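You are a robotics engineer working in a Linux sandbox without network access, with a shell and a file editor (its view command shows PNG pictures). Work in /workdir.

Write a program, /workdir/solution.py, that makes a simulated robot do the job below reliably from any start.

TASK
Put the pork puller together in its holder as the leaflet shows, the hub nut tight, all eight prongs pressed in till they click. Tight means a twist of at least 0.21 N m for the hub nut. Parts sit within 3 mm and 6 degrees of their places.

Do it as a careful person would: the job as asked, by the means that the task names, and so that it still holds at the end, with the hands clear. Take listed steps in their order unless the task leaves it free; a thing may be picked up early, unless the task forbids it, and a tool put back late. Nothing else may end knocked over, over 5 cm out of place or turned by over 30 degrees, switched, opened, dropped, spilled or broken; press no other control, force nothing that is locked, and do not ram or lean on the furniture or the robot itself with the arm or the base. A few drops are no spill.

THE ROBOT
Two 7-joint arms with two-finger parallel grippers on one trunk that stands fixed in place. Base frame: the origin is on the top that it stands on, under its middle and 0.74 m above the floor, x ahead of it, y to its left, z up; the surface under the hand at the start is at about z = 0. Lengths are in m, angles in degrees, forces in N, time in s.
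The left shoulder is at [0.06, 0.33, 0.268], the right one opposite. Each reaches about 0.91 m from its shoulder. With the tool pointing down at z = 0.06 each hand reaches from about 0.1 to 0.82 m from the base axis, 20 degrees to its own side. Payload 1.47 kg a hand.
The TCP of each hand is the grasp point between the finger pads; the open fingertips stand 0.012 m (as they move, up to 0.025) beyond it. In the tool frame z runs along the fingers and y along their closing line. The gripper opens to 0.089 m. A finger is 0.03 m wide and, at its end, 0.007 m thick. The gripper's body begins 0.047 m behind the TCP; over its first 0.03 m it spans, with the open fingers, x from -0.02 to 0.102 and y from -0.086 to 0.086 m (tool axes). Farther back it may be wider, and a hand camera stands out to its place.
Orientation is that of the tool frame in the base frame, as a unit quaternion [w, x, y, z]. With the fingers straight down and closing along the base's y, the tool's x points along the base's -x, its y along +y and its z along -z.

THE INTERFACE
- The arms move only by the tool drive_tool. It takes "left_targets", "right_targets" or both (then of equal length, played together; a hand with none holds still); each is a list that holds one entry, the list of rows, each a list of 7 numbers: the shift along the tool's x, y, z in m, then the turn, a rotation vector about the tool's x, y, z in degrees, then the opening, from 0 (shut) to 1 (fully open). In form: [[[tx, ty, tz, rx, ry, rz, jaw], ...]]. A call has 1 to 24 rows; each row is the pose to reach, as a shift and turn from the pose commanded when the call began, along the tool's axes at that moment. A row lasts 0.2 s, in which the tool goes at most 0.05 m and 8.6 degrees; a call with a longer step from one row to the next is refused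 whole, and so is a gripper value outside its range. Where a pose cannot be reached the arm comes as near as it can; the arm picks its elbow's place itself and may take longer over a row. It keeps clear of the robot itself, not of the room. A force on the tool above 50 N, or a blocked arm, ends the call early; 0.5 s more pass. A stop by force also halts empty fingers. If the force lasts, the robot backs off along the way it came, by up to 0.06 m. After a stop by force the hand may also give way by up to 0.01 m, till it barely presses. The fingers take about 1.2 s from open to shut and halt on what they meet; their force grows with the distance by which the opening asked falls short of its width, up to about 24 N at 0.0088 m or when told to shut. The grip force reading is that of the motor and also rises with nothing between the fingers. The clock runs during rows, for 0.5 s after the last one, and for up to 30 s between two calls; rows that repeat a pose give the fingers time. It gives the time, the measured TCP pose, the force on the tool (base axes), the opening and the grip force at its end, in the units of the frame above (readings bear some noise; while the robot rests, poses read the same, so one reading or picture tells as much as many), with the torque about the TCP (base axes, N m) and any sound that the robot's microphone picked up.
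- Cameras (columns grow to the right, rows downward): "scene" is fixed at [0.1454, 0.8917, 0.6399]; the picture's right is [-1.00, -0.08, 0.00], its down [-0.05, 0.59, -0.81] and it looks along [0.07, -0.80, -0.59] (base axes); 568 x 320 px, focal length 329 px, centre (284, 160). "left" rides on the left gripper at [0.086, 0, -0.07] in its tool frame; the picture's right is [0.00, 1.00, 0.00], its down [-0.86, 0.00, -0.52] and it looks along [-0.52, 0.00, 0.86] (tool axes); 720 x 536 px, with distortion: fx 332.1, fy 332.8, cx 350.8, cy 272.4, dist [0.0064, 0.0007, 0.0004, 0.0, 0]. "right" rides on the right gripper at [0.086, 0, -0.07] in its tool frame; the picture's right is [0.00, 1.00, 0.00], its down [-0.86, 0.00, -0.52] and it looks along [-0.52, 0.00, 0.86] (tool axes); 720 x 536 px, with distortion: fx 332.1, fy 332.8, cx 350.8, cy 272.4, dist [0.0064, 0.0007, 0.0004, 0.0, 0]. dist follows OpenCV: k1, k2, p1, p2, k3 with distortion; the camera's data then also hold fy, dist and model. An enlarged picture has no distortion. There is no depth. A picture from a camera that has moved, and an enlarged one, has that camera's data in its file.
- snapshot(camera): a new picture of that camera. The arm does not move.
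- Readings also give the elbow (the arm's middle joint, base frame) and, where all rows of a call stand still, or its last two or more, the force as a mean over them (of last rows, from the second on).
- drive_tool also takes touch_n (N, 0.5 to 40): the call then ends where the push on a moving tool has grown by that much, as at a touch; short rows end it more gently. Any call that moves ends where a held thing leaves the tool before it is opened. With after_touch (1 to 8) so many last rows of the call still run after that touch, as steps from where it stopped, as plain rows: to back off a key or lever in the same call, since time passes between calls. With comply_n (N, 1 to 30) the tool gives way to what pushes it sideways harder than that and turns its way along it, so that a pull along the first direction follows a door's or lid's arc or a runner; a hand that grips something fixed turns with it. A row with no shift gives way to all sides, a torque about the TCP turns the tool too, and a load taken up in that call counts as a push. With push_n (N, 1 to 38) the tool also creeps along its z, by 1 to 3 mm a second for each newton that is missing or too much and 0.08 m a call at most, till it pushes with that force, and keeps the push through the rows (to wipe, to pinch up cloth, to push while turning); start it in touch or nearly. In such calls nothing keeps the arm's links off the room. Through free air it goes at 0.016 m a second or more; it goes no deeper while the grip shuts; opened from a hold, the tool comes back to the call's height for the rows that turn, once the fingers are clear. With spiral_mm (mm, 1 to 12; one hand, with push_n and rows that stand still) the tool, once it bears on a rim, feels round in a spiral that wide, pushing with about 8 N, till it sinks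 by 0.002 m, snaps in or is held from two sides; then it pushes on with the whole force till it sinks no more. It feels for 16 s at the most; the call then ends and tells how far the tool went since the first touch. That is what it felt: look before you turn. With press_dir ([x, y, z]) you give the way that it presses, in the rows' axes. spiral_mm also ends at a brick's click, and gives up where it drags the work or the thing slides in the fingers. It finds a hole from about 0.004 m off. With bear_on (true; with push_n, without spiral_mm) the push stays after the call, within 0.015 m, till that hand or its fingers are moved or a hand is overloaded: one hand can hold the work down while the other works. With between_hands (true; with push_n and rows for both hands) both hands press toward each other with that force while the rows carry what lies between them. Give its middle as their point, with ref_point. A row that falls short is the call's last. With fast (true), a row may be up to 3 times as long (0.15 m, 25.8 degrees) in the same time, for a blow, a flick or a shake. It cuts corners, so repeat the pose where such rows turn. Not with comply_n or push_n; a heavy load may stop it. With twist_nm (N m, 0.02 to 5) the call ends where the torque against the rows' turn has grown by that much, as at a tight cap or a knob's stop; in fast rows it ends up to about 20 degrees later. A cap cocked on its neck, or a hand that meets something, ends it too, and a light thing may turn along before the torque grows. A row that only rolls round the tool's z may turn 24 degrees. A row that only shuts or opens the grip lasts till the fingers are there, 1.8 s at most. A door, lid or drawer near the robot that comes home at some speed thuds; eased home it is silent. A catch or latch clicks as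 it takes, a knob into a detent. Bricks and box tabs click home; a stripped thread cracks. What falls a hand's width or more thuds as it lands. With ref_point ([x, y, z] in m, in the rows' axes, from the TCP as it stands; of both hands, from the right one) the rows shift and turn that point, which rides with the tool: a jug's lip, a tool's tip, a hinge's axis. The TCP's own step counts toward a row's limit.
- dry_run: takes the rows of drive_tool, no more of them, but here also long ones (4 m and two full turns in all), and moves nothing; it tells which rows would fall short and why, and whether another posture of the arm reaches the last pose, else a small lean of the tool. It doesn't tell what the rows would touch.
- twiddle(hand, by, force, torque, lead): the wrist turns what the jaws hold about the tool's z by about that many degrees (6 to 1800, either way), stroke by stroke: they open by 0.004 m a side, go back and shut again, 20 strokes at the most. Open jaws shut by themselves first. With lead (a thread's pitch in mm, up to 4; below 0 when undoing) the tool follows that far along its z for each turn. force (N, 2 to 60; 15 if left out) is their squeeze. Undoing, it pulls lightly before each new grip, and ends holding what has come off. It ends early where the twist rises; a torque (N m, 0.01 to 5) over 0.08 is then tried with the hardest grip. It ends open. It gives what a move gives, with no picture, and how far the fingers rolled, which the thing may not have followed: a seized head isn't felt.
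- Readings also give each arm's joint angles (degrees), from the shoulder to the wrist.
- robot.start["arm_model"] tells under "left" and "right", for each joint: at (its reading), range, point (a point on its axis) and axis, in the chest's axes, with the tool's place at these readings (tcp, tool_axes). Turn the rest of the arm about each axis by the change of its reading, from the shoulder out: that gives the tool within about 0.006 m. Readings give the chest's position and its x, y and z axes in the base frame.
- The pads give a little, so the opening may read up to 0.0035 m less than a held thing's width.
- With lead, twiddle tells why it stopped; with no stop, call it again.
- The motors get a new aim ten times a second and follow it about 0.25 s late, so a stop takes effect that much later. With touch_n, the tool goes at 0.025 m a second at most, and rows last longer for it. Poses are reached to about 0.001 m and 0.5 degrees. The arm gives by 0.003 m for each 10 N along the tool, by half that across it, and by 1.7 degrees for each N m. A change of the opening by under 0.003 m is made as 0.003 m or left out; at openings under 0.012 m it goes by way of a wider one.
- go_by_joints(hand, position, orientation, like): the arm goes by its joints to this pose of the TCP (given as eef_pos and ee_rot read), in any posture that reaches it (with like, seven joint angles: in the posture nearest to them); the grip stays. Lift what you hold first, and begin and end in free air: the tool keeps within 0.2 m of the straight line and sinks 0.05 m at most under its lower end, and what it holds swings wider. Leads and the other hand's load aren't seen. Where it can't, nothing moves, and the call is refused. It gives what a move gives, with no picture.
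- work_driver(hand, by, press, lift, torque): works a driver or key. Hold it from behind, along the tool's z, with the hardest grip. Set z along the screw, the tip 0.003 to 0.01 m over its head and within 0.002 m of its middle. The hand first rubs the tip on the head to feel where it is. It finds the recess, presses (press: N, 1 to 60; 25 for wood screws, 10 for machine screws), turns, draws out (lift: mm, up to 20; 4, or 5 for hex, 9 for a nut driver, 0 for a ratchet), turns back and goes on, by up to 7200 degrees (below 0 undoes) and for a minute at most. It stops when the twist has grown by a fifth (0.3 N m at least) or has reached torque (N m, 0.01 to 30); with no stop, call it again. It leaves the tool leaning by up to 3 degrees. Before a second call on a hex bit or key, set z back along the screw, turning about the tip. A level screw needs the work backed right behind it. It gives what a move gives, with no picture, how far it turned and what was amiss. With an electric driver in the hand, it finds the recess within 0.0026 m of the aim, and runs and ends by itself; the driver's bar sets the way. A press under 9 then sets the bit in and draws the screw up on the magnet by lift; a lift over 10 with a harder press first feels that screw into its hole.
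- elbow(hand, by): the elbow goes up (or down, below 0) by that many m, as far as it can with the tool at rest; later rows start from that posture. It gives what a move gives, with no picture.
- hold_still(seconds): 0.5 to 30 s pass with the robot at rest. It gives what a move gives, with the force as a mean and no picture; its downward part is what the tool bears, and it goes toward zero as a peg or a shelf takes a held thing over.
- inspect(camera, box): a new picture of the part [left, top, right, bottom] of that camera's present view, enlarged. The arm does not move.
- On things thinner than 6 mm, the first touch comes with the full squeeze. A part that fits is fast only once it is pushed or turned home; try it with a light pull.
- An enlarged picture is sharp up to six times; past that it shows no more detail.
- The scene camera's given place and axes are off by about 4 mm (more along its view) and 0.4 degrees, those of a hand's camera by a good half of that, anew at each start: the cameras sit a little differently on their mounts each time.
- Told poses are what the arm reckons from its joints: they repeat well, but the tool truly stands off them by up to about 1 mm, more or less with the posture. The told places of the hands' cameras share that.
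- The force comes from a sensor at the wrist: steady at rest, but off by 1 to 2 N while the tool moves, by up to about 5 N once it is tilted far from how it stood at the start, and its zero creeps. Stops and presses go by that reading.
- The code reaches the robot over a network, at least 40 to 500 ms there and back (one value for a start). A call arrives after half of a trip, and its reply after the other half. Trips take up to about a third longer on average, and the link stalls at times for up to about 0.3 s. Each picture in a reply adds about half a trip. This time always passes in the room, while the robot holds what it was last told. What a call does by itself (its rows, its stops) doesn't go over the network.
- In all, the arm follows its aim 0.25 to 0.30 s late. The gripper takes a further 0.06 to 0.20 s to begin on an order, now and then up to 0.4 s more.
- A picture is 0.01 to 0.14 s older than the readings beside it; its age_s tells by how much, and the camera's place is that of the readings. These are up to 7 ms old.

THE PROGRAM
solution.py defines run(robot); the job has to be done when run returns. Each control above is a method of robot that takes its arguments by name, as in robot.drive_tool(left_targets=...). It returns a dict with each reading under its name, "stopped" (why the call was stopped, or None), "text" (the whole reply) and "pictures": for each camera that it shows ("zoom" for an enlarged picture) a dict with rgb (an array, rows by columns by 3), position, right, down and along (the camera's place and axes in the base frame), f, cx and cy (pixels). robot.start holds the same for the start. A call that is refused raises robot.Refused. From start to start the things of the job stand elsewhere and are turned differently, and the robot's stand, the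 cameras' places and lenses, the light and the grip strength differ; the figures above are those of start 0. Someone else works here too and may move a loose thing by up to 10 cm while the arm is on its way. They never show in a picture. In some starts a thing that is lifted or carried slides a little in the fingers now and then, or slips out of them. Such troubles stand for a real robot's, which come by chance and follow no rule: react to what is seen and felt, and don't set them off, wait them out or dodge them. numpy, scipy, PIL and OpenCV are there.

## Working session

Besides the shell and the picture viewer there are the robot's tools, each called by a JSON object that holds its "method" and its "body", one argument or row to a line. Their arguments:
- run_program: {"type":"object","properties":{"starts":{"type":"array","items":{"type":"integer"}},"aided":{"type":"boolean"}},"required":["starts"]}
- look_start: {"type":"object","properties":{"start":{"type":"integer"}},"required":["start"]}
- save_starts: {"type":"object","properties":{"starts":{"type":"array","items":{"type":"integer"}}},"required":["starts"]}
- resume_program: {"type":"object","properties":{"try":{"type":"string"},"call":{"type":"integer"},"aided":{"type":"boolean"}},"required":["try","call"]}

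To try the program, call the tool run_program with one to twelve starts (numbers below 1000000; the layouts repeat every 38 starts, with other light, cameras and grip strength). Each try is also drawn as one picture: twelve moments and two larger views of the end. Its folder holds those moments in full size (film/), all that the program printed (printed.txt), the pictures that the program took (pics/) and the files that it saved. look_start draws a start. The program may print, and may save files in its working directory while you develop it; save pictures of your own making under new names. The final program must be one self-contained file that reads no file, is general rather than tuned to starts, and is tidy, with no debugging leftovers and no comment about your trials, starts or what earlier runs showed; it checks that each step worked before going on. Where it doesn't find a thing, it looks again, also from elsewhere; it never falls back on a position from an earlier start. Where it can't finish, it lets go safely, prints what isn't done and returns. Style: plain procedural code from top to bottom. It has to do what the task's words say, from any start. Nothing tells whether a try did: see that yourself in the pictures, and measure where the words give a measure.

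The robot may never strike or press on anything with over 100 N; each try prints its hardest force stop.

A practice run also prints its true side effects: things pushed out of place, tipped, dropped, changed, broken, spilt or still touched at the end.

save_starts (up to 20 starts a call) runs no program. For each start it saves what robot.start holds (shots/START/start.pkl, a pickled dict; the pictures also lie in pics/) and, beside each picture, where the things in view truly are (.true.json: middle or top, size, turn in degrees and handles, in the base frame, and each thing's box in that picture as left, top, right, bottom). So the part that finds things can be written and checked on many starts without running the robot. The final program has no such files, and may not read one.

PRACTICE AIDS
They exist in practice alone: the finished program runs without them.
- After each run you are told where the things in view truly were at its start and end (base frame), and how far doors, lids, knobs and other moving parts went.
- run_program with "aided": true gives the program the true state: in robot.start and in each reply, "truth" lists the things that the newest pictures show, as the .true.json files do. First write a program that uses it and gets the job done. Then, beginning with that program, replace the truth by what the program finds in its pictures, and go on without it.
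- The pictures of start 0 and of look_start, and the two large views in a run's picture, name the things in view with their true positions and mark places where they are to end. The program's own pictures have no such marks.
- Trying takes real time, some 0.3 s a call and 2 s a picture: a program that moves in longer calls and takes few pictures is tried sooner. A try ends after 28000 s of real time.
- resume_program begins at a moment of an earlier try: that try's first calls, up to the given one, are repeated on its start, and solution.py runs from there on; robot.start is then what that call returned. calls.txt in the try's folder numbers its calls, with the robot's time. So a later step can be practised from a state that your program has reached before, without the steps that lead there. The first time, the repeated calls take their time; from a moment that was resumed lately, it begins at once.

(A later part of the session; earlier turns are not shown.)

{"method": "run_program", "body": {
  "starts": [143,119,135,114,131,121,124,126,130,136,142,147],
  "aided": true
}}

```text
start 143: the program crashed; ended at 121 s after 82 calls; force stops 0; side effects: pl spacer is still touched; picture: runs/035_start143/film.png
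truly, at the start (base frame, m): drive shaft middle [0.405, -0.044, 0.092], turned -103.0 degrees; splash guard middle [0.465, 0.459, 0.011], turned 18.0 degrees; spacer sleeve middle [0.155, 0.271, 0.018], turned 90.0 degrees; prong disc middle [0.148, 0.575, 0.012], turned 165.0 degrees; hub nut middle [0.438, 0.249, 0.009], turned -86.0 degrees; long prong middle [0.42, -0.114, 0.054], turned -103.0 degrees; long prong middle [0.409, -0.16, 0.054], turned -103.0 degrees; long prong middle [0.398, -0.207, 0.054], turned -103.0 degrees; long prong middle [0.388, -0.254, 0.054], turned -103.0 degrees; short prong middle [0.361, -0.1, 0.043], turned -103.0 degrees; short prong middle [0.351, -0.147, 0.043], turned -103.0 degrees; short prong middle [0.34, -0.194, 0.043], turned -103.0 degrees; short prong middle [0.329, -0.241, 0.043], turned -103.0 degrees; drying rack middle [0.382, -0.144, 0.022], turned -103.0 degrees; leaflet middle [0.616, 0.086, 0.133], turned -95.0 degrees
truly, at the end (base frame, m): drive shaft middle [0.405, -0.044, 0.092], turned -103.0 degrees; splash guard middle [0.465, 0.459, 0.011], turned 18.0 degrees; spacer sleeve middle [0.152, 0.27, 0.088], turned 90.0 degrees; prong disc middle [0.148, 0.575, 0.012], turned 165.0 degrees; hub nut middle [0.438, 0.249, 0.009], turned -86.0 degrees; long prong middle [0.42, -0.114, 0.054], turned -103.0 degrees; long prong middle [0.409, -0.16, 0.054], turned -103.0 degrees; long prong middle [0.398, -0.207, 0.054], turned -103.0 degrees; long prong middle [0.388, -0.254, 0.054], turned -103.0 degrees; short prong middle [0.361, -0.1, 0.043], turned -103.0 degrees; short prong middle [0.351, -0.147, 0.043], turned -103.0 degrees; short prong middle [0.34, -0.194, 0.043], turned -103.0 degrees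; short prong middle [0.329, -0.241, 0.043], turned -103.0 degrees
Traceback (most recent call last):
  File "solution.py", line 2015, in run
    try: _run(Spy(robot))
         ~~~~^^^^^^^^^^^^
  File "solution.py", line 1900, in run
    persist(4, make_room, name)
    ~~~~~~~^^^^^^^^^^^^^^^^^^^^
  File "solution.py", line 2008, in persist
    if not (DBG.skip and action is fit_part and arguments[0] in PRONGS): return _persist(tries, action, *arguments)
                                                                                ~~~~~~~~^^^^^^^^^^^^^^^^^^^^^^^^^^^
  File "solution.py", line 1862, in persist
    action(*arguments)
    ~~~~~~^^^^^^^^^^^^
  File "solution.py", line 2002, in make_room
    if DBG.resume is None: _make_room(name)
                           ~~~~~~~~~~^^^^^^
  File "solution.py", line 1522, in make_room
    move_aside(name)
    ~~~~~~~~~~^^^^^^
  File "solution.py", line 1503, in move_aside
    lay_aside(job.hand)
    ~~~~~~~~~^^^^^^^^^^
  File "solution.py", line 1488, in lay_aside
    best = choose_place(hand, places, job.opening, lying * (askew / 30) ** 2) if lying or name in COLOURS else None
           ~~~~~~~~~~~~^^^^^^^^^^^^^^^^^^^^^^^^^^^^^^^^^^^^^^^^^^^^^^^^^^^^^^
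  File "solution.py", line 1360, in choose_place
    costs = put_costs(job.held, hand, stacked(tools), hand_skin(opening, job.width), on_shaft, 1.5 * MM) + extras
            ~~~~~~~~~^^^^^^^^^^^^^^^^^^^^^^^^^^^^^^^^^^^^^^^^^^^^^^^^^^^^^^^^^^^^^^^^^^^^^^^^^^^^^^^^^^^
  File "solution.py", line 1318, in put_costs
    return awkwardness(hand, tools, points, obstacles(hand, [*STEPS[:STEPS.index(name)] * on_shaft, name]), leeway=leeway)
                                                              ~~~~~~~~~~~~~~~~~~~~~~~~~~^~~~~~~~~~
TypeError: can't multiply sequence by non-int of type 'numpy.bool'

start 119: the program crashed; ended at 139 s after 78 calls; force stops 0; side effects: pl spacer is still touched; picture: runs/035_start119/film.png
truly, at the start (base frame, m): drive shaft middle [0.208, -0.393, 0.092], turned -96.0 degrees; splash guard middle [0.166, -0.044, 0.011], turned -77.0 degrees; spacer sleeve middle [0.378, -0.294, 0.018], turned 169.0 degrees; prong disc middle [0.594, 0.042, 0.012], turned 98.0 degrees; hub nut middle [0.334, -0.006, 0.009], turned 40.0 degrees; long prong middle [0.231, -0.461, 0.054], turned -96.0 degrees; long prong middle [0.225, -0.509, 0.054], turned -96.0 degrees; long prong middle [0.22, -0.557, 0.054], turned -96.0 degrees; long prong middle [0.214, -0.604, 0.054], turned -96.0 degrees; short prong middle [0.171, -0.454, 0.043], turned -96.0 degrees; short prong middle [0.166, -0.502, 0.043], turned -96.0 degrees; short prong middle [0.16, -0.55, 0.043], turned -96.0 degrees; short prong middle [0.155, -0.597, 0.043], turned -96.0 degrees; drying rack middle [0.197, -0.495, 0.022], turned -96.0 degrees; leaflet middle [0.512, -0.347, 0.133], turned -90.0 degrees
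truly, at the end (base frame, m): drive shaft middle [0.208, -0.393, 0.092], turned -96.0 degrees; splash guard middle [0.166, -0.044, 0.011], turned -77.0 degrees; spacer sleeve middle [0.378, -0.295, 0.088], turned 169.0 degrees; prong disc middle [0.594, 0.042, 0.012], turned 98.0 degrees; hub nut middle [0.334, -0.006, 0.009], turned 40.0 degrees; leaflet middle [0.512, -0.347, 0.133], turned -90.0 degrees; drying rack middle [0.197, -0.495, 0.022], turned -96.0 degrees; peg board middle [0.325, 0.775, 0.015], turned -90.0 degrees; gear motor middle [0.445, 0.909, 0.063], turned -90.0 degrees
Traceback (most recent call last):
  File "solution.py", line 2015, in run
    try: _run(Spy(robot))
         ~~~~^^^^^^^^^^^^
  File "solution.py", line 1900, in run
    persist(4, make_room, name)
    ~~~~~~~^^^^^^^^^^^^^^^^^^^^
  File "solution.py", line 2008, in persist
    if not (DBG.skip and action is fit_part and arguments[0] in PRONGS): return _persist(tries, action, *arguments)
                                                                                ~~~~~~~~^^^^^^^^^^^^^^^^^^^^^^^^^^^
  File "solution.py", line 1862, in persist
    action(*arguments)
    ~~~~~~^^^^^^^^^^^^
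  File "solution.py", line 2002, in make_room
    if DBG.resume is None: _make_room(name)
                           ~~~~~~~~~~^^^^^^
  File "solution.py", line 1522, in make_room
    move_aside(name)
    ~~~~~~~~~~^^^^^^
  File "solution.py", line 1503, in move_aside
    lay_aside(job.hand)
    ~~~~~~~~~^^^^^^^^^^
  File "solution.py", line 1488, in lay_aside
    best = choose_place(hand, places, job.opening, lying * (askew / 30) ** 2) if lying or name in COLOURS else None
           ~~~~~~~~~~~~^^^^^^^^^^^^^^^^^^^^^^^^^^^^^^^^^^^^^^^^^^^^^^^^^^^^^^
  File "solution.py", line 1360, in choose_place
    costs = put_costs(job.held, hand, stacked(tools), hand_skin(opening, job.width), on_shaft, 1.5 * MM) + extras
            ~~~~~~~~~^^^^^^^^^^^^^^^^^^^^^^^^^^^^^^^^^^^^^^^^^^^^^^^^^^^^^^^^^^^^^^^^^^^^^^^^^^^^^^^^^^^
  File "solution.py", line 1318, in put_costs
    return awkwardness(hand, tools, points, obstacles(hand, [*STEPS[:STEPS.index(name)] * on_shaft, name]), leeway=leeway)
                                                              ~~~~~~~~~~~~~~~~~~~~~~~~~~^~~~~~~~~~
TypeError: can't multiply sequence by non-int of type 'numpy.bool'

start 135: the program crashed; ended at 129 s after 75 calls; force stops 0; side effects: pl shaft is still touched; picture: runs/035_start135/film.png
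truly, at the start (base frame, m): splash guard middle [0.305, 0.453, 0.011], turned 7.0 degrees; spacer sleeve middle [0.099, 0.427, 0.018], turned -145.0 degrees; prong disc middle [0.291, 0.684, 0.012], turned -93.0 degrees; hub nut middle [0.432, 0.615, 0.009], turned 82.0 degrees; long prong middle [0.201, -0.027, 0.054], turned -109.0 degrees; long prong middle [0.185, -0.072, 0.054], turned -109.0 degrees; long prong middle [0.17, -0.118, 0.054], turned -109.0 degrees; leaflet middle [0.597, 0.227, 0.133], turned -80.0 degrees; drying rack middle [0.175, -0.007, 0.022], turned -109.0 degrees
truly, at the end (base frame, m): drive shaft middle [0.208, 0.09, 0.162], turned -108.0 degrees; splash guard middle [0.305, 0.453, 0.011], turned 7.0 degrees; spacer sleeve middle [0.099, 0.427, 0.018], turned -145.0 degrees; prong disc middle [0.291, 0.684, 0.012], turned -93.0 degrees; hub nut middle [0.432, 0.615, 0.009], turned 82.0 degrees; long prong middle [0.216, 0.019, 0.054], turned -109.0 degrees; long prong middle [0.201, -0.027, 0.054], turned -109.0 degrees; long prong middle [0.185, -0.072, 0.054], turned -109.0 degrees; long prong middle [0.17, -0.118, 0.054], turned -109.0 degrees; short prong middle [0.159, 0.038, 0.043], turned -109.0 degrees; short prong middle [0.144, -0.008, 0.043], turned -109.0 degrees; short prong middle [0.128, -0.053, 0.043], turned -109.0 degrees; short prong middle [0.113, -0.099, 0.043], turned -109.0 degrees; drying rack middle [0.175, -0.007, 0.022], turned -109.0 degrees; leaflet middle [0.597, 0.227, 0.133], turned -80.0 degrees
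Traceback (most recent call last):
  File "solution.py", line 2015, in run
    try: _run(Spy(robot))
         ~~~~^^^^^^^^^^^^
  File "solution.py", line 1901, in run
    while undone and persist(10, fit_part, undone[0]):
                     ~~~~~~~^^^^^^^^^^^^^^^^^^^^^^^^^
  File "solution.py", line 2008, in persist
    if not (DBG.skip and action is fit_part and arguments[0] in PRONGS): return _persist(tries, action, *arguments)
                                                                                ~~~~~~~~^^^^^^^^^^^^^^^^^^^^^^^^^^^
  File "solution.py", line 1862, in persist
    action(*arguments)
    ~~~~~~^^^^^^^^^^^^
  File "solution.py", line 1969, in fit_part
    dump(name); _fit_part(name)
                ~~~~~~~~~^^^^^^
  File "solution.py", line 1825, in fit_part
    put(name, job.hand)
    ~~~^^^^^^^^^^^^^^^^
  File "solution.py", line 1660, in put
    best = choose_place(hand, [spun(seat_of(name), spin) for spin in spins], rule.release)
  File "solution.py", line 1360, in choose_place
    costs = put_costs(job.held, hand, stacked(tools), hand_skin(opening, job.width), on_shaft, 1.5 * MM) + extras
            ~~~~~~~~~^^^^^^^^^^^^^^^^^^^^^^^^^^^^^^^^^^^^^^^^^^^^^^^^^^^^^^^^^^^^^^^^^^^^^^^^^^^^^^^^^^^
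  File "solution.py", line 1318, in put_costs
    return awkwardness(hand, tools, points, obstacles(hand, [*STEPS[:STEPS.index(name)] * on_shaft, name]), leeway=leeway)
                                                              ~~~~~~~~~~~~~~~~~~~~~~~~~~^~~~~~~~~~
TypeError: can't multiply sequence by non-int of type 'numpy.bool'

start 114: the program crashed; ended at 146 s after 83 calls; force stops 0; side effects: pl shaft is still touched; picture: runs/035_start114/film.png
truly, at the start (base frame, m): drive shaft middle [0.304, -0.128, 0.092], turned -105.0 degrees; splash guard middle [0.316, 0.209, 0.011], turned 164.0 degrees; spacer sleeve middle [0.346, 0.391, 0.018], turned 82.0 degrees; prong disc middle [0.205, 0.409, 0.012], turned -109.0 degrees; hub nut middle [0.444, 0.169, 0.009], turned -92.0 degrees; long prong middle [0.316, -0.199, 0.054], turned -105.0 degrees; long prong middle [0.304, -0.245, 0.054], turned -105.0 degrees; long prong middle [0.292, -0.291, 0.054], turned -105.0 degrees; long prong middle [0.28, -0.338, 0.054], turned -105.0 degrees; short prong middle [0.258, -0.183, 0.043], turned -105.0 degrees; short prong middle [0.246, -0.23, 0.043], turned -105.0 degrees; short prong middle [0.234, -0.276, 0.043], turned -105.0 degrees; short prong middle [0.222, -0.323, 0.043], turned -105.0 degrees; leaflet middle [0.614, 0.026, 0.133], turned -99.0 degrees; drying rack middle [0.278, -0.227, 0.022], turned -105.0 degrees
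truly, at the end (base frame, m): drive shaft middle [0.305, -0.129, 0.162], turned -105.0 degrees; splash guard middle [0.316, 0.209, 0.011], turned 164.0 degrees; spacer sleeve middle [0.346, 0.391, 0.018], turned 82.0 degrees; prong disc middle [0.205, 0.409, 0.012], turned -109.0 degrees; hub nut middle [0.444, 0.169, 0.009], turned -92.0 degrees; long prong middle [0.316, -0.199, 0.054], turned -105.0 degrees; long prong middle [0.304, -0.245, 0.054], turned -105.0 degrees; long prong middle [0.292, -0.291, 0.054], turned -105.0 degrees; long prong middle [0.28, -0.338, 0.054], turned -105.0 degrees; short prong middle [0.258, -0.183, 0.043], turned -105.0 degrees; short prong middle [0.246, -0.23, 0.043], turned -105.0 degrees; short prong middle [0.234, -0.276, 0.043], turned -105.0 degrees; short prong middle [0.222, -0.323, 0.043], turned -105.0 degrees; drying rack middle [0.278, -0.227, 0.022], turned -105.0 degrees; leaflet middle [0.614, 0.026, 0.133], turned -99.0 degrees
Traceback (most recent call last):
  File "solution.py", line 2015, in run
    try: _run(Spy(robot))
         ~~~~^^^^^^^^^^^^
  File "solution.py", line 1901, in run
    while undone and persist(10, fit_part, undone[0]):
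                     ~~~~~~~^^^^^^^^^^^^^^^^^^^^^^^^^
  File "solution.py", line 2008, in persist
    if not (DBG.skip and action is fit_part and arguments[0] in PRONGS): return _persist(tries, action, *arguments)
                                                                                ~~~~~~~~^^^^^^^^^^^^^^^^^^^^^^^^^^^
  File "solution.py", line 1862, in persist
    action(*arguments)
    ~~~~~~^^^^^^^^^^^^
  File "solution.py", line 1969, in fit_part
    dump(name); _fit_part(name)
                ~~~~~~~~~^^^^^^
  File "solution.py", line 1825, in fit_part
    put(name, job.hand)
    ~~~^^^^^^^^^^^^^^^^
  File "solution.py", line 1660, in put
    best = choose_place(hand, [spun(seat_of(name), spin) for spin in spins], rule.release)
  File "solution.py", line 1360, in choose_place
    costs = put_costs(job.held, hand, stacked(tools), hand_skin(opening, job.width), on_shaft, 1.5 * MM) + extras
            ~~~~~~~~~^^^^^^^^^^^^^^^^^^^^^^^^^^^^^^^^^^^^^^^^^^^^^^^^^^^^^^^^^^^^^^^^^^^^^^^^^^^^^^^^^^^
  File "solution.py", line 1318, in put_costs
    return awkwardness(hand, tools, points, obstacles(hand, [*STEPS[:STEPS.index(name)] * on_shaft, name]), leeway=leeway)
                                                              ~~~~~~~~~~~~~~~~~~~~~~~~~~^~~~~~~~~~
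TypeError: can't multiply sequence by non-int of type 'numpy.bool'

start 131: the program crashed; ended at 133 s after 77 calls; force stops 0; side effects: pl shaft is still touched; picture: runs/035_start131/film.png
truly, at the start (base frame, m): drive shaft middle [0.153, 0.012, 0.092], turned -68.0 degrees; splash guard middle [0.223, 0.304, 0.011], turned -72.0 degrees; spacer sleeve middle [0.324, 0.028, 0.018], turned -45.0 degrees; prong disc middle [0.237, 0.514, 0.012], turned 142.0 degrees; hub nut middle [0.452, 0.325, 0.009], turned -8.0 degrees; long prong middle [0.205, -0.037, 0.054], turned -68.0 degrees; long prong middle [0.223, -0.081, 0.054], turned -68.0 degrees; long prong middle [0.241, -0.126, 0.054], turned -68.0 degrees; long prong middle [0.259, -0.171, 0.054], turned -68.0 degrees; short prong middle [0.149, -0.059, 0.043], turned -68.0 degrees; short prong middle [0.167, -0.104, 0.043], turned -68.0 degrees; short prong middle [0.185, -0.148, 0.043], turned -68.0 degrees; short prong middle [0.203, -0.193, 0.043], turned -68.0 degrees; leaflet middle [0.565, 0.044, 0.133], turned -71.0 degrees; drying rack middle [0.191, -0.083, 0.022], turned -68.0 degrees
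truly, at the end (base frame, m): drive shaft middle [0.152, 0.013, 0.134], turned -70.0 degrees; splash guard middle [0.223, 0.304, 0.011], turned -72.0 degrees; spacer sleeve middle [0.324, 0.028, 0.018], turned -45.0 degrees; prong disc middle [0.237, 0.514, 0.012], turned 142.0 degrees; hub nut middle [0.452, 0.325, 0.009], turned -8.0 degrees; long prong middle [0.205, -0.037, 0.054], turned -68.0 degrees; long prong middle [0.223, -0.081, 0.054], turned -68.0 degrees; long prong middle [0.241, -0.126, 0.054], turned -68.0 degrees; long prong middle [0.259, -0.17, 0.054], turned -68.0 degrees; short prong middle [0.149, -0.059, 0.043], turned -68.0 degrees; short prong middle [0.167, -0.104, 0.043], turned -68.0 degrees; short prong middle [0.185, -0.148, 0.043], turned -68.0 degrees; short prong middle [0.203, -0.193, 0.043], turned -68.0 degrees; drying rack middle [0.191, -0.083, 0.022], turned -68.0 degrees; leaflet middle [0.565, 0.044, 0.133], turned -71.0 degrees
Traceback (most recent call last):
  File "solution.py", line 2015, in run
    try: _run(Spy(robot))
         ~~~~^^^^^^^^^^^^
  File "solution.py", line 1901, in run
    while undone and persist(10, fit_part, undone[0]):
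                     ~~~~~~~^^^^^^^^^^^^^^^^^^^^^^^^^
  File "solution.py", line 2008, in persist
    if not (DBG.skip and action is fit_part and arguments[0] in PRONGS): return _persist(tries, action, *arguments)
                                                                                ~~~~~~~~^^^^^^^^^^^^^^^^^^^^^^^^^^^
  File "solution.py", line 1862, in persist
    action(*arguments)
    ~~~~~~^^^^^^^^^^^^
  File "solution.py", line 1969, in fit_part
    dump(name); _fit_part(name)
                ~~~~~~~~~^^^^^^
  File "solution.py", line 1825, in fit_part
    put(name, job.hand)
    ~~~^^^^^^^^^^^^^^^^
  File "solution.py", line 1660, in put
    best = choose_place(hand, [spun(seat_of(name), spin) for spin in spins], rule.release)
  File "solution.py", line 1360, in choose_place
    costs = put_costs(job.held, hand, stacked(tools), hand_skin(opening, job.width), on_shaft, 1.5 * MM) + extras
            ~~~~~~~~~^^^^^^^^^^^^^^^^^^^^^^^^^^^^^^^^^^^^^^^^^^^^^^^^^^^^^^^^^^^^^^^^^^^^^^^^^^^^^^^^^^^
  File "solution.py", line 1318, in put_costs
    return awkwardness(hand, tools, points, obstacles(hand, [*STEPS[:STEPS.index(name)] * on_shaft, name]), leeway=leeway)
                                                              ~~~~~~~~~~~~~~~~~~~~~~~~~~^~~~~~~~~~
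TypeError: can't multiply sequence by non-int of type 'numpy.bool'

start 121: the program crashed; ended at 130 s after 87 calls; force stops 0; side effects: pl shaft is still touched; picture: runs/035_start121/film.png
truly, at the start (base frame, m): drive shaft middle [0.296, -0.12, 0.092], turned -80.0 degrees; splash guard middle [0.058, 0.163, 0.011], turned -25.0 degrees; spacer sleeve middle [0.318, 0.263, 0.018], turned -55.0 degrees; prong disc middle [0.28, 0.432, 0.012], turned 13.0 degrees; hub nut middle [0.343, 0.142, 0.009], turned 80.0 degrees; long prong middle [0.337, -0.178, 0.054], turned -80.0 degrees; long prong middle [0.345, -0.225, 0.054], turned -80.0 degrees; long prong middle [0.354, -0.273, 0.054], turned -80.0 degrees; long prong middle [0.363, -0.32, 0.054], turned -80.0 degrees; short prong middle [0.278, -0.189, 0.043], turned -80.0 degrees; short prong middle [0.286, -0.236, 0.043], turned -80.0 degrees; short prong middle [0.295, -0.283, 0.043], turned -80.0 degrees; short prong middle [0.304, -0.331, 0.043], turned -80.0 degrees; leaflet middle [0.575, 0.04, 0.133], turned -91.0 degrees; drying rack middle [0.314, -0.22, 0.022], turned -80.0 degrees
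truly, at the end (base frame, m): drive shaft middle [0.296, -0.12, 0.162], turned -80.0 degrees; splash guard middle [0.058, 0.163, 0.011], turned -25.0 degrees; spacer sleeve middle [0.318, 0.263, 0.018], turned -55.0 degrees; prong disc middle [0.28, 0.432, 0.012], turned 13.0 degrees; hub nut middle [0.343, 0.142, 0.009], turned 80.0 degrees; long prong middle [0.337, -0.178, 0.054], turned -80.0 degrees; long prong middle [0.345, -0.225, 0.054], turned -80.0 degrees; long prong middle [0.354, -0.273, 0.054], turned -80.0 degrees; long prong middle [0.363, -0.32, 0.054], turned -80.0 degrees; short prong middle [0.278, -0.189, 0.043], turned -80.0 degrees; short prong middle [0.286, -0.236, 0.043], turned -80.0 degrees; short prong middle [0.295, -0.283, 0.043], turned -80.0 degrees; short prong middle [0.304, -0.331, 0.043], turned -80.0 degrees; drying rack middle [0.314, -0.22, 0.022], turned -80.0 degrees; leaflet middle [0.575, 0.04, 0.133], turned -91.0 degrees
Traceback (most recent call last):
  File "solution.py", line 2015, in run
    try: _run(Spy(robot))
         ~~~~^^^^^^^^^^^^
  File "solution.py", line 1901, in run
    while undone and persist(10, fit_part, undone[0]):
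                     ~~~~~~~^^^^^^^^^^^^^^^^^^^^^^^^^
  File "solution.py", line 2008, in persist
    if not (DBG.skip and action is fit_part and arguments[0] in PRONGS): return _persist(tries, action, *arguments)
                                                                                ~~~~~~~~^^^^^^^^^^^^^^^^^^^^^^^^^^^
  File "solution.py", line 1862, in persist
    action(*arguments)
    ~~~~~~^^^^^^^^^^^^
  File "solution.py", line 1969, in fit_part
    dump(name); _fit_part(name)
                ~~~~~~~~~^^^^^^
  File "solution.py", line 1825, in fit_part
    put(name, job.hand)
    ~~~^^^^^^^^^^^^^^^^
  File "solution.py", line 1660, in put
    best = choose_place(hand, [spun(seat_of(name), spin) for spin in spins], rule.release)
  File "solution.py", line 1360, in choose_place
    costs = put_costs(job.held, hand, stacked(tools), hand_skin(opening, job.width), on_shaft, 1.5 * MM) + extras
            ~~~~~~~~~^^^^^^^^^^^^^^^^^^^^^^^^^^^^^^^^^^^^^^^^^^^^^^^^^^^^^^^^^^^^^^^^^^^^^^^^^^^^^^^^^^^
  File "solution.py", line 1318, in put_costs
    return awkwardness(hand, tools, points, obstacles(hand, [*STEPS[:STEPS.index(name)] * on_shaft, name]), leeway=leeway)
                                                              ~~~~~~~~~~~~~~~~~~~~~~~~~~^~~~~~~~~~
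TypeError: can't multiply sequence by non-int of type 'numpy.bool'

start 124: the program crashed; ended at 155 s after 88 calls; force stops 0; side effects: pl shaft is still touched; picture: runs/035_start124/film.png
truly, at the start (base frame, m): drive shaft middle [0.242, -0.203, 0.092], turned -94.0 degrees; splash guard middle [0.214, 0.153, 0.011], turned -94.0 degrees; spacer sleeve middle [0.345, 0.165, 0.018], turned -41.0 degrees; prong disc middle [0.221, 0.373, 0.012], turned -110.0 degrees; hub nut middle [0.543, 0.35, 0.009], turned 146.0 degrees; long prong middle [0.267, -0.27, 0.054], turned -94.0 degrees; long prong middle [0.264, -0.318, 0.054], turned -94.0 degrees; long prong middle [0.26, -0.366, 0.054], turned -94.0 degrees; long prong middle [0.256, -0.414, 0.054], turned -94.0 degrees; short prong middle [0.207, -0.265, 0.043], turned -94.0 degrees; short prong middle [0.204, -0.313, 0.043], turned -94.0 degrees; short prong middle [0.196, -0.409, 0.043], turned -94.0 degrees; leaflet middle [0.537, -0.174, 0.133], turned -105.0 degrees; drying rack middle [0.234, -0.305, 0.022], turned -94.0 degrees
truly, at the end (base frame, m): drive shaft middle [0.242, -0.203, 0.161], turned -94.0 degrees; splash guard middle [0.214, 0.153, 0.011], turned -94.0 degrees; spacer sleeve middle [0.345, 0.165, 0.018], turned -41.0 degrees; prong disc middle [0.221, 0.373, 0.012], turned -110.0 degrees; hub nut middle [0.543, 0.35, 0.009], turned 146.0 degrees; long prong middle [0.267, -0.27, 0.054], turned -94.0 degrees; long prong middle [0.264, -0.318, 0.054], turned -94.0 degrees; long prong middle [0.26, -0.366, 0.054], turned -94.0 degrees; long prong middle [0.256, -0.414, 0.054], turned -94.0 degrees; short prong middle [0.207, -0.265, 0.043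], turned -94.0 degrees; short prong middle [0.204, -0.313, 0.043], turned -94.0 degrees; short prong middle [0.2, -0.361, 0.043], turned -94.0 degrees; drying rack middle [0.234, -0.305, 0.022], turned -94.0 degrees; leaflet middle [0.537, -0.174, 0.133], turned -105.0 degrees
Traceback (most recent call last):
  File "solution.py", line 2015, in run
    try: _run(Spy(robot))
         ~~~~^^^^^^^^^^^^
  File "solution.py", line 1901, in run
    while undone and persist(10, fit_part, undone[0]):
                     ~~~~~~~^^^^^^^^^^^^^^^^^^^^^^^^^
  File "solution.py", line 2008, in persist
    if not (DBG.skip and action is fit_part and arguments[0] in PRONGS): return _persist(tries, action, *arguments)
                                                                                ~~~~~~~~^^^^^^^^^^^^^^^^^^^^^^^^^^^
  File "solution.py", line 1862, in persist
    action(*arguments)
    ~~~~~~^^^^^^^^^^^^
  File "solution.py", line 1969, in fit_part
    dump(name); _fit_part(name)
                ~~~~~~~~~^^^^^^
  File "solution.py", line 1825, in fit_part
    put(name, job.hand)
    ~~~^^^^^^^^^^^^^^^^
  File "solution.py", line 1660, in put
    best = choose_place(hand, [spun(seat_of(name), spin) for spin in spins], rule.release)
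  File "solution.py", line 1360, in choose_place
    costs = put_costs(job.held, hand, stacked(tools), hand_skin(opening, job.width), on_shaft, 1.5 * MM) + extras
            ~~~~~~~~~^^^^^^^^^^^^^^^^^^^^^^^^^^^^^^^^^^^^^^^^^^^^^^^^^^^^^^^^^^^^^^^^^^^^^^^^^^^^^^^^^^^
  File "solution.py", line 1318, in put_costs
    return awkwardness(hand, tools, points, obstacles(hand, [*STEPS[:STEPS.index(name)] * on_shaft, name]), leeway=leeway)
                                                              ~~~~~~~~~~~~~~~~~~~~~~~~~~^~~~~~~~~~
TypeError: can't multiply sequence by non-int of type 'numpy.bool'

start 126: the program crashed; ended at 139 s after 88 calls; force stops 0; side effects: pl shaft is still touched; picture: runs/035_start126/film.png
truly, at the start (base frame, m): drive shaft middle [0.287, -0.329, 0.092], turned -115.0 degrees; splash guard middle [0.258, 0.039, 0.011], turned -102.0 degrees; spacer sleeve middle [0.074, 0.07, 0.018], turned 177.0 degrees; prong disc middle [0.227, 0.271, 0.012], turned -87.0 degrees; hub nut middle [0.387, 0.109, 0.009], turned -52.0 degrees; long prong middle [0.286, -0.4, 0.054], turned -115.0 degrees; long prong middle [0.265, -0.444, 0.054], turned -115.0 degrees; long prong middle [0.245, -0.487, 0.054], turned -115.0 degrees; long prong middle [0.224, -0.53, 0.054], turned -115.0 degrees; short prong middle [0.232, -0.374, 0.043], turned -115.0 degrees; short prong middle [0.211, -0.418, 0.043], turned -115.0 degrees; short prong middle [0.191, -0.461, 0.043], turned -115.0 degrees; short prong middle [0.17, -0.504, 0.043], turned -115.0 degrees; leaflet middle [0.57, -0.032, 0.133], turned -105.0 degrees; drying rack middle [0.243, -0.421, 0.022], turned -115.0 degrees
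truly, at the end (base frame, m): drive shaft middle [0.287, -0.328, 0.161], turned -115.0 degrees; splash guard middle [0.258, 0.039, 0.011], turned -102.0 degrees; spacer sleeve middle [0.074, 0.07, 0.018], turned 177.0 degrees; prong disc middle [0.227, 0.271, 0.012], turned -87.0 degrees; hub nut middle [0.387, 0.109, 0.009], turned -52.0 degrees; long prong middle [0.286, -0.4, 0.054], turned -115.0 degrees; long prong middle [0.265, -0.444, 0.054], turned -115.0 degrees; long prong middle [0.245, -0.487, 0.054], turned -115.0 degrees; long prong middle [0.224, -0.53, 0.054], turned -115.0 degrees; short prong middle [0.232, -0.374, 0.043], turned -115.0 degrees; short prong middle [0.211, -0.418, 0.043], turned -115.0 degrees; short prong middle [0.191, -0.461, 0.043], turned -115.0 degrees; short prong middle [0.17, -0.504, 0.043], turned -115.0 degrees; drying rack middle [0.243, -0.421, 0.022], turned -115.0 degrees; leaflet middle [0.57, -0.032, 0.133], turned -105.0 degrees
Traceback (most recent call last):
  File "solution.py", line 2015, in run
    try: _run(Spy(robot))
         ~~~~^^^^^^^^^^^^
  File "solution.py", line 1901, in run
    while undone and persist(10, fit_part, undone[0]):
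                     ~~~~~~~^^^^^^^^^^^^^^^^^^^^^^^^^
  File "solution.py", line 2008, in persist
    if not (DBG.skip and action is fit_part and arguments[0] in PRONGS): return _persist(tries, action, *arguments)
                                                                                ~~~~~~~~^^^^^^^^^^^^^^^^^^^^^^^^^^^
  File "solution.py", line 1862, in persist
    action(*arguments)
    ~~~~~~^^^^^^^^^^^^
  File "solution.py", line 1969, in fit_part
    dump(name); _fit_part(name)
                ~~~~~~~~~^^^^^^
  File "solution.py", line 1825, in fit_part
    put(name, job.hand)
    ~~~^^^^^^^^^^^^^^^^
  File "solution.py", line 1660, in put
    best = choose_place(hand, [spun(seat_of(name), spin) for spin in spins], rule.release)
  File "solution.py", line 1360, in choose_place
    costs = put_costs(job.held, hand, stacked(tools), hand_skin(opening, job.width), on_shaft, 1.5 * MM) + extras
            ~~~~~~~~~^^^^^^^^^^^^^^^^^^^^^^^^^^^^^^^^^^^^^^^^^^^^^^^^^^^^^^^^^^^^^^^^^^^^^^^^^^^^^^^^^^^
  File "solution.py", line 1318, in put_costs
    return awkwardness(hand, tools, points, obstacles(hand, [*STEPS[:STEPS.index(name)] * on_shaft, name]), leeway=leeway)
                                                              ~~~~~~~~~~~~~~~~~~~~~~~~~~^~~~~~~~~~
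TypeError: can't multiply sequence by non-int of type 'numpy.bool'

start 130: the program crashed; ended at 133 s after 79 calls; force stops 0; side effects: pl nut is still touched; picture: runs/035_start130/film.png
truly, at the start (base frame, m): drive shaft middle [0.229, 0.04, 0.092], turned -111.0 degrees; splash guard middle [0.256, 0.423, 0.011], turned 6.0 degrees; spacer sleeve middle [0.578, 0.574, 0.018], turned -107.0 degrees; prong disc middle [0.368, 0.715, 0.012], turned 66.0 degrees; hub nut middle [0.382, 0.227, 0.009], turned 58.0 degrees; long prong middle [0.234, -0.032, 0.054], turned -111.0 degrees; long prong middle [0.216, -0.077, 0.054], turned -111.0 degrees; long prong middle [0.199, -0.121, 0.054], turned -111.0 degrees; long prong middle [0.182, -0.166, 0.054], turned -111.0 degrees; short prong middle [0.178, -0.01, 0.043], turned -111.0 degrees; short prong middle [0.126, -0.144, 0.043], turned -111.0 degrees; leaflet middle [0.591, 0.31, 0.133], turned -93.0 degrees; drying rack middle [0.192, -0.056, 0.022], turned -111.0 degrees
truly, at the end (base frame, m): drive shaft middle [0.229, 0.04, 0.092], turned -111.0 degrees; splash guard middle [0.256, 0.423, 0.011], turned 6.0 degrees; spacer sleeve middle [0.578, 0.574, 0.018], turned -107.0 degrees; prong disc middle [0.368, 0.715, 0.012], turned 66.0 degrees; hub nut middle [0.382, 0.226, 0.08], turned 58.0 degrees; long prong middle [0.234, -0.032, 0.054], turned -111.0 degrees; long prong middle [0.216, -0.077, 0.054], turned -111.0 degrees; long prong middle [0.199, -0.121, 0.054], turned -111.0 degrees; long prong middle [0.182, -0.166, 0.054], turned -111.0 degrees; short prong middle [0.178, -0.01, 0.043], turned -111.0 degrees; short prong middle [0.16, -0.055, 0.043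], turned -111.0 degrees; short prong middle [0.143, -0.1, 0.043], turned -111.0 degrees; short prong middle [0.126, -0.144, 0.043], turned -111.0 degrees; leaflet middle [0.591, 0.31, 0.133], turned -93.0 degrees; drying rack middle [0.192, -0.056, 0.022], turned -111.0 degrees
Traceback (most recent call last):
  File "solution.py", line 2015, in run
    try: _run(Spy(robot))
         ~~~~^^^^^^^^^^^^
  File "solution.py", line 1900, in run
    persist(4, make_room, name)
    ~~~~~~~^^^^^^^^^^^^^^^^^^^^
  File "solution.py", line 2008, in persist
    if not (DBG.skip and action is fit_part and arguments[0] in PRONGS): return _persist(tries, action, *arguments)
                                                                                ~~~~~~~~^^^^^^^^^^^^^^^^^^^^^^^^^^^
  File "solution.py", line 1862, in persist
    action(*arguments)
    ~~~~~~^^^^^^^^^^^^
  File "solution.py", line 2002, in make_room
    if DBG.resume is None: _make_room(name)
                           ~~~~~~~~~~^^^^^^
  File "solution.py", line 1522, in make_room
    move_aside(name)
    ~~~~~~~~~~^^^^^^
  File "solution.py", line 1503, in move_aside
    lay_aside(job.hand)
    ~~~~~~~~~^^^^^^^^^^
  File "solution.py", line 1488, in lay_aside
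    best = choose_place(hand, places, job.opening, lying * (askew / 30) ** 2) if lying or name in COLOURS else None
           ~~~~~~~~~~~~^^^^^^^^^^^^^^^^^^^^^^^^^^^^^^^^^^^^^^^^^^^^^^^^^^^^^^
  File "solution.py", line 1360, in choose_place
    costs = put_costs(job.held, hand, stacked(tools), hand_skin(opening, job.width), on_shaft, 1.5 * MM) + extras
            ~~~~~~~~~^^^^^^^^^^^^^^^^^^^^^^^^^^^^^^^^^^^^^^^^^^^^^^^^^^^^^^^^^^^^^^^^^^^^^^^^^^^^^^^^^^^
  File "solution.py", line 1318, in put_costs
    return awkwardness(hand, tools, points, obstacles(hand, [*STEPS[:STEPS.index(name)] * on_shaft, name]), leeway=leeway)
                                                              ~~~~~~~~~~~~~~~~~~~~~~~~~~^~~~~~~~~~
TypeError: can't multiply sequence by non-int of type 'numpy.bool'

start 136: the program ran to its end; ended at 157 s after 101 calls; force stops 0; side effects: none; picture: runs/035_start136/film.png
truly, at the start (base frame, m): drive shaft middle [0.194, 0.03, 0.092], turned -61.0 degrees; splash guard middle [0.24, 0.431, 0.011], turned 19.0 degrees; spacer sleeve middle [0.39, 0.537, 0.018], turned -2.0 degrees; prong disc middle [0.16, 0.639, 0.012], turned 119.0 degrees; hub nut middle [0.373, 0.296, 0.009], turned -44.0 degrees; long prong middle [0.252, -0.012, 0.054], turned -61.0 degrees; long prong middle [0.275, -0.054, 0.054], turned -61.0 degrees; long prong middle [0.299, -0.096, 0.054], turned -61.0 degrees; long prong middle [0.322, -0.138, 0.054], turned -61.0 degrees; leaflet middle [0.586, 0.184, 0.133], turned -102.0 degrees; drying rack middle [0.244, -0.059, 0.022], turned -61.0 degrees
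truly, at the end (base frame, m): drive shaft middle [0.194, 0.03, 0.092], turned -61.0 degrees; splash guard middle [0.24, 0.431, 0.011], turned 19.0 degrees; spacer sleeve middle [0.39, 0.537, 0.018], turned -2.0 degrees; prong disc middle [0.16, 0.639, 0.012], turned 119.0 degrees; hub nut middle [0.373, 0.296, 0.009], turned -44.0 degrees; long prong middle [0.252, -0.012, 0.054], turned -61.0 degrees; long prong middle [0.275, -0.054, 0.054], turned -61.0 degrees; long prong middle [0.299, -0.096, 0.054], turned -61.0 degrees; long prong middle [0.322, -0.138, 0.054], turned -61.0 degrees; short prong middle [0.199, -0.041, 0.043], turned -61.0 degrees; short prong middle [0.223, -0.083, 0.043], turned -61.0 degrees; short prong middle [0.246, -0.125, 0.043], turned -61.0 degrees; short prong middle [0.27, -0.167, 0.043], turned -61.0 degrees
Setback: the right hand did not get where it was sent
Setback: the right hand did not get where it was sent
Setback: the right hand did not get where it was sent
Not done: shaft, guard, sleeve, disc, nut, short prong 1, short prong 2, short prong 3, short prong 4, long prong 1, long prong 2, long prong 3, long prong 4

start 142: the program ran to its end; ended at 99 s after 50 calls; force stops 0; side effects: none; picture: runs/035_start142/film.png
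truly, at the start (base frame, m): drive shaft middle [0.353, -0.35, 0.092], turned -92.0 degrees; splash guard middle [0.226, -0.005, 0.011], turned 119.0 degrees; spacer sleeve middle [0.411, 0.068, 0.018], turned 130.0 degrees; prong disc middle [0.265, 0.228, 0.012], turned 109.0 degrees; hub nut middle [0.333, -0.266, 0.009], turned 177.0 degrees; long prong middle [0.38, -0.416, 0.054], turned -92.0 degrees; long prong middle [0.378, -0.464, 0.054], turned -92.0 degrees; long prong middle [0.376, -0.512, 0.054], turned -92.0 degrees; long prong middle [0.374, -0.56, 0.054], turned -92.0 degrees; short prong middle [0.32, -0.413, 0.043], turned -92.0 degrees; short prong middle [0.318, -0.461, 0.043], turned -92.0 degrees; short prong middle [0.316, -0.509, 0.043], turned -92.0 degrees; short prong middle [0.314, -0.557, 0.043], turned -92.0 degrees; leaflet middle [0.535, -0.205, 0.133], turned -86.0 degrees; drying rack middle [0.349, -0.452, 0.022], turned -92.0 degrees
truly, at the end (base frame, m): drive shaft middle [0.353, -0.35, 0.092], turned -92.0 degrees; splash guard middle [0.226, -0.005, 0.011], turned 119.0 degrees; spacer sleeve middle [0.411, 0.068, 0.018], turned 130.0 degrees; prong disc middle [0.265, 0.228, 0.012], turned 109.0 degrees; hub nut middle [0.333, -0.266, 0.009], turned 177.0 degrees; long prong middle [0.38, -0.416, 0.054], turned -92.0 degrees; long prong middle [0.378, -0.464, 0.054], turned -92.0 degrees; long prong middle [0.376, -0.512, 0.054], turned -92.0 degrees; long prong middle [0.374, -0.56, 0.054], turned -92.0 degrees; short prong middle [0.32, -0.413, 0.043], turned -92.0 degrees; short prong middle [0.318, -0.461, 0.043], turned -92.0 degrees; short prong middle [0.316, -0.509, 0.043], turned -92.0 degrees; short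 prong middle [0.314, -0.557, 0.043], turned -92.0 degrees; drying rack middle [0.349, -0.452, 0.022], turned -92.0 degrees; peg board middle [0.275, 0.825, 0.015], turned -90.0 degrees
Setback: the left camera did not get a good look at the holder
Setback: the left camera did not get a good look at the holder
Setback: the left camera did not get a good look at the holder
Not done: shaft, guard, sleeve, disc, nut, short prong 1, short prong 2, short prong 3, short prong 4, long prong 1, long prong 2, long prong 3, long prong 4

start 147: the program crashed; ended at 134 s after 88 calls; force stops 0; side effects: pl shaft is still touched; picture: runs/035_start147/film.png
truly, at the start (base frame, m): drive shaft middle [0.216, -0.242, 0.092], turned -71.0 degrees; splash guard middle [0.227, 0.149, 0.011], turned 162.0 degrees; spacer sleeve middle [0.407, 0.097, 0.018], turned 152.0 degrees; prong disc middle [0.394, 0.449, 0.012], turned -162.0 degrees; hub nut middle [0.234, 0.306, 0.009], turned 177.0 degrees; long prong middle [0.265, -0.293, 0.054], turned -71.0 degrees; long prong middle [0.281, -0.339, 0.054], turned -71.0 degrees; long prong middle [0.296, -0.384, 0.054], turned -71.0 degrees; long prong middle [0.312, -0.43, 0.054], turned -71.0 degrees; short prong middle [0.209, -0.313, 0.043], turned -71.0 degrees; short prong middle [0.255, -0.449, 0.043], turned -71.0 degrees; leaflet middle [0.607, 0.035, 0.133], turned -95.0 degrees; drying rack middle [0.249, -0.339, 0.022], turned -71.0 degrees
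truly, at the end (base frame, m): drive shaft middle [0.216, -0.241, 0.162], turned -71.0 degrees; splash guard middle [0.227, 0.149, 0.011], turned 162.0 degrees; spacer sleeve middle [0.407, 0.097, 0.018], turned 152.0 degrees; prong disc middle [0.394, 0.449, 0.012], turned -162.0 degrees; hub nut middle [0.234, 0.306, 0.009], turned 177.0 degrees; long prong middle [0.265, -0.293, 0.054], turned -71.0 degrees; long prong middle [0.281, -0.339, 0.054], turned -71.0 degrees; long prong middle [0.296, -0.384, 0.054], turned -71.0 degrees; long prong middle [0.312, -0.43, 0.054], turned -71.0 degrees; short prong middle [0.209, -0.313, 0.043], turned -71.0 degrees; short prong middle [0.224, -0.358, 0.043], turned -71.0 degrees; short prong middle [0.24, -0.404, 0.043], turned -71.0 degrees; short prong middle [0.255, -0.449, 0.043], turned -71.0 degrees; drying rack middle [0.249, -0.339, 0.022], turned -71.0 degrees
Traceback (most recent call last):
  File "solution.py", line 2015, in run
    try: _run(Spy(robot))
         ~~~~^^^^^^^^^^^^
  File "solution.py", line 1901, in run
    while undone and persist(10, fit_part, undone[0]):
                     ~~~~~~~^^^^^^^^^^^^^^^^^^^^^^^^^
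  File "solution.py", line 2008, in persist
    if not (DBG.skip and action is fit_part and arguments[0] in PRONGS): return _persist(tries, action, *arguments)
                                                                                ~~~~~~~~^^^^^^^^^^^^^^^^^^^^^^^^^^^
  File "solution.py", line 1862, in persist
    action(*arguments)
    ~~~~~~^^^^^^^^^^^^
  File "solution.py", line 1969, in fit_part
    dump(name); _fit_part(name)
                ~~~~~~~~~^^^^^^
  File "solution.py", line 1825, in fit_part
    put(name, job.hand)
    ~~~^^^^^^^^^^^^^^^^
  File "solution.py", line 1660, in put
    best = choose_place(hand, [spun(seat_of(name), spin) for spin in spins], rule.release)
  File "solution.py", line 1360, in choose_place
    costs = put_costs(job.held, hand, stacked(tools), hand_skin(opening, job.width), on_shaft, 1.5 * MM) + extras
            ~~~~~~~~~^^^^^^^^^^^^^^^^^^^^^^^^^^^^^^^^^^^^^^^^^^^^^^^^^^^^^^^^^^^^^^^^^^^^^^^^^^^^^^^^^^^
  File "solution.py", line 1318, in put_costs
    return awkwardness(hand, tools, points, obstacles(hand, [*STEPS[:STEPS.index(name)] * on_shaft, name]), leeway=leeway)
                                                              ~~~~~~~~~~~~~~~~~~~~~~~~~~^~~~~~~~~~
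TypeError: can't multiply sequence by non-int of type 'numpy.bool'
```

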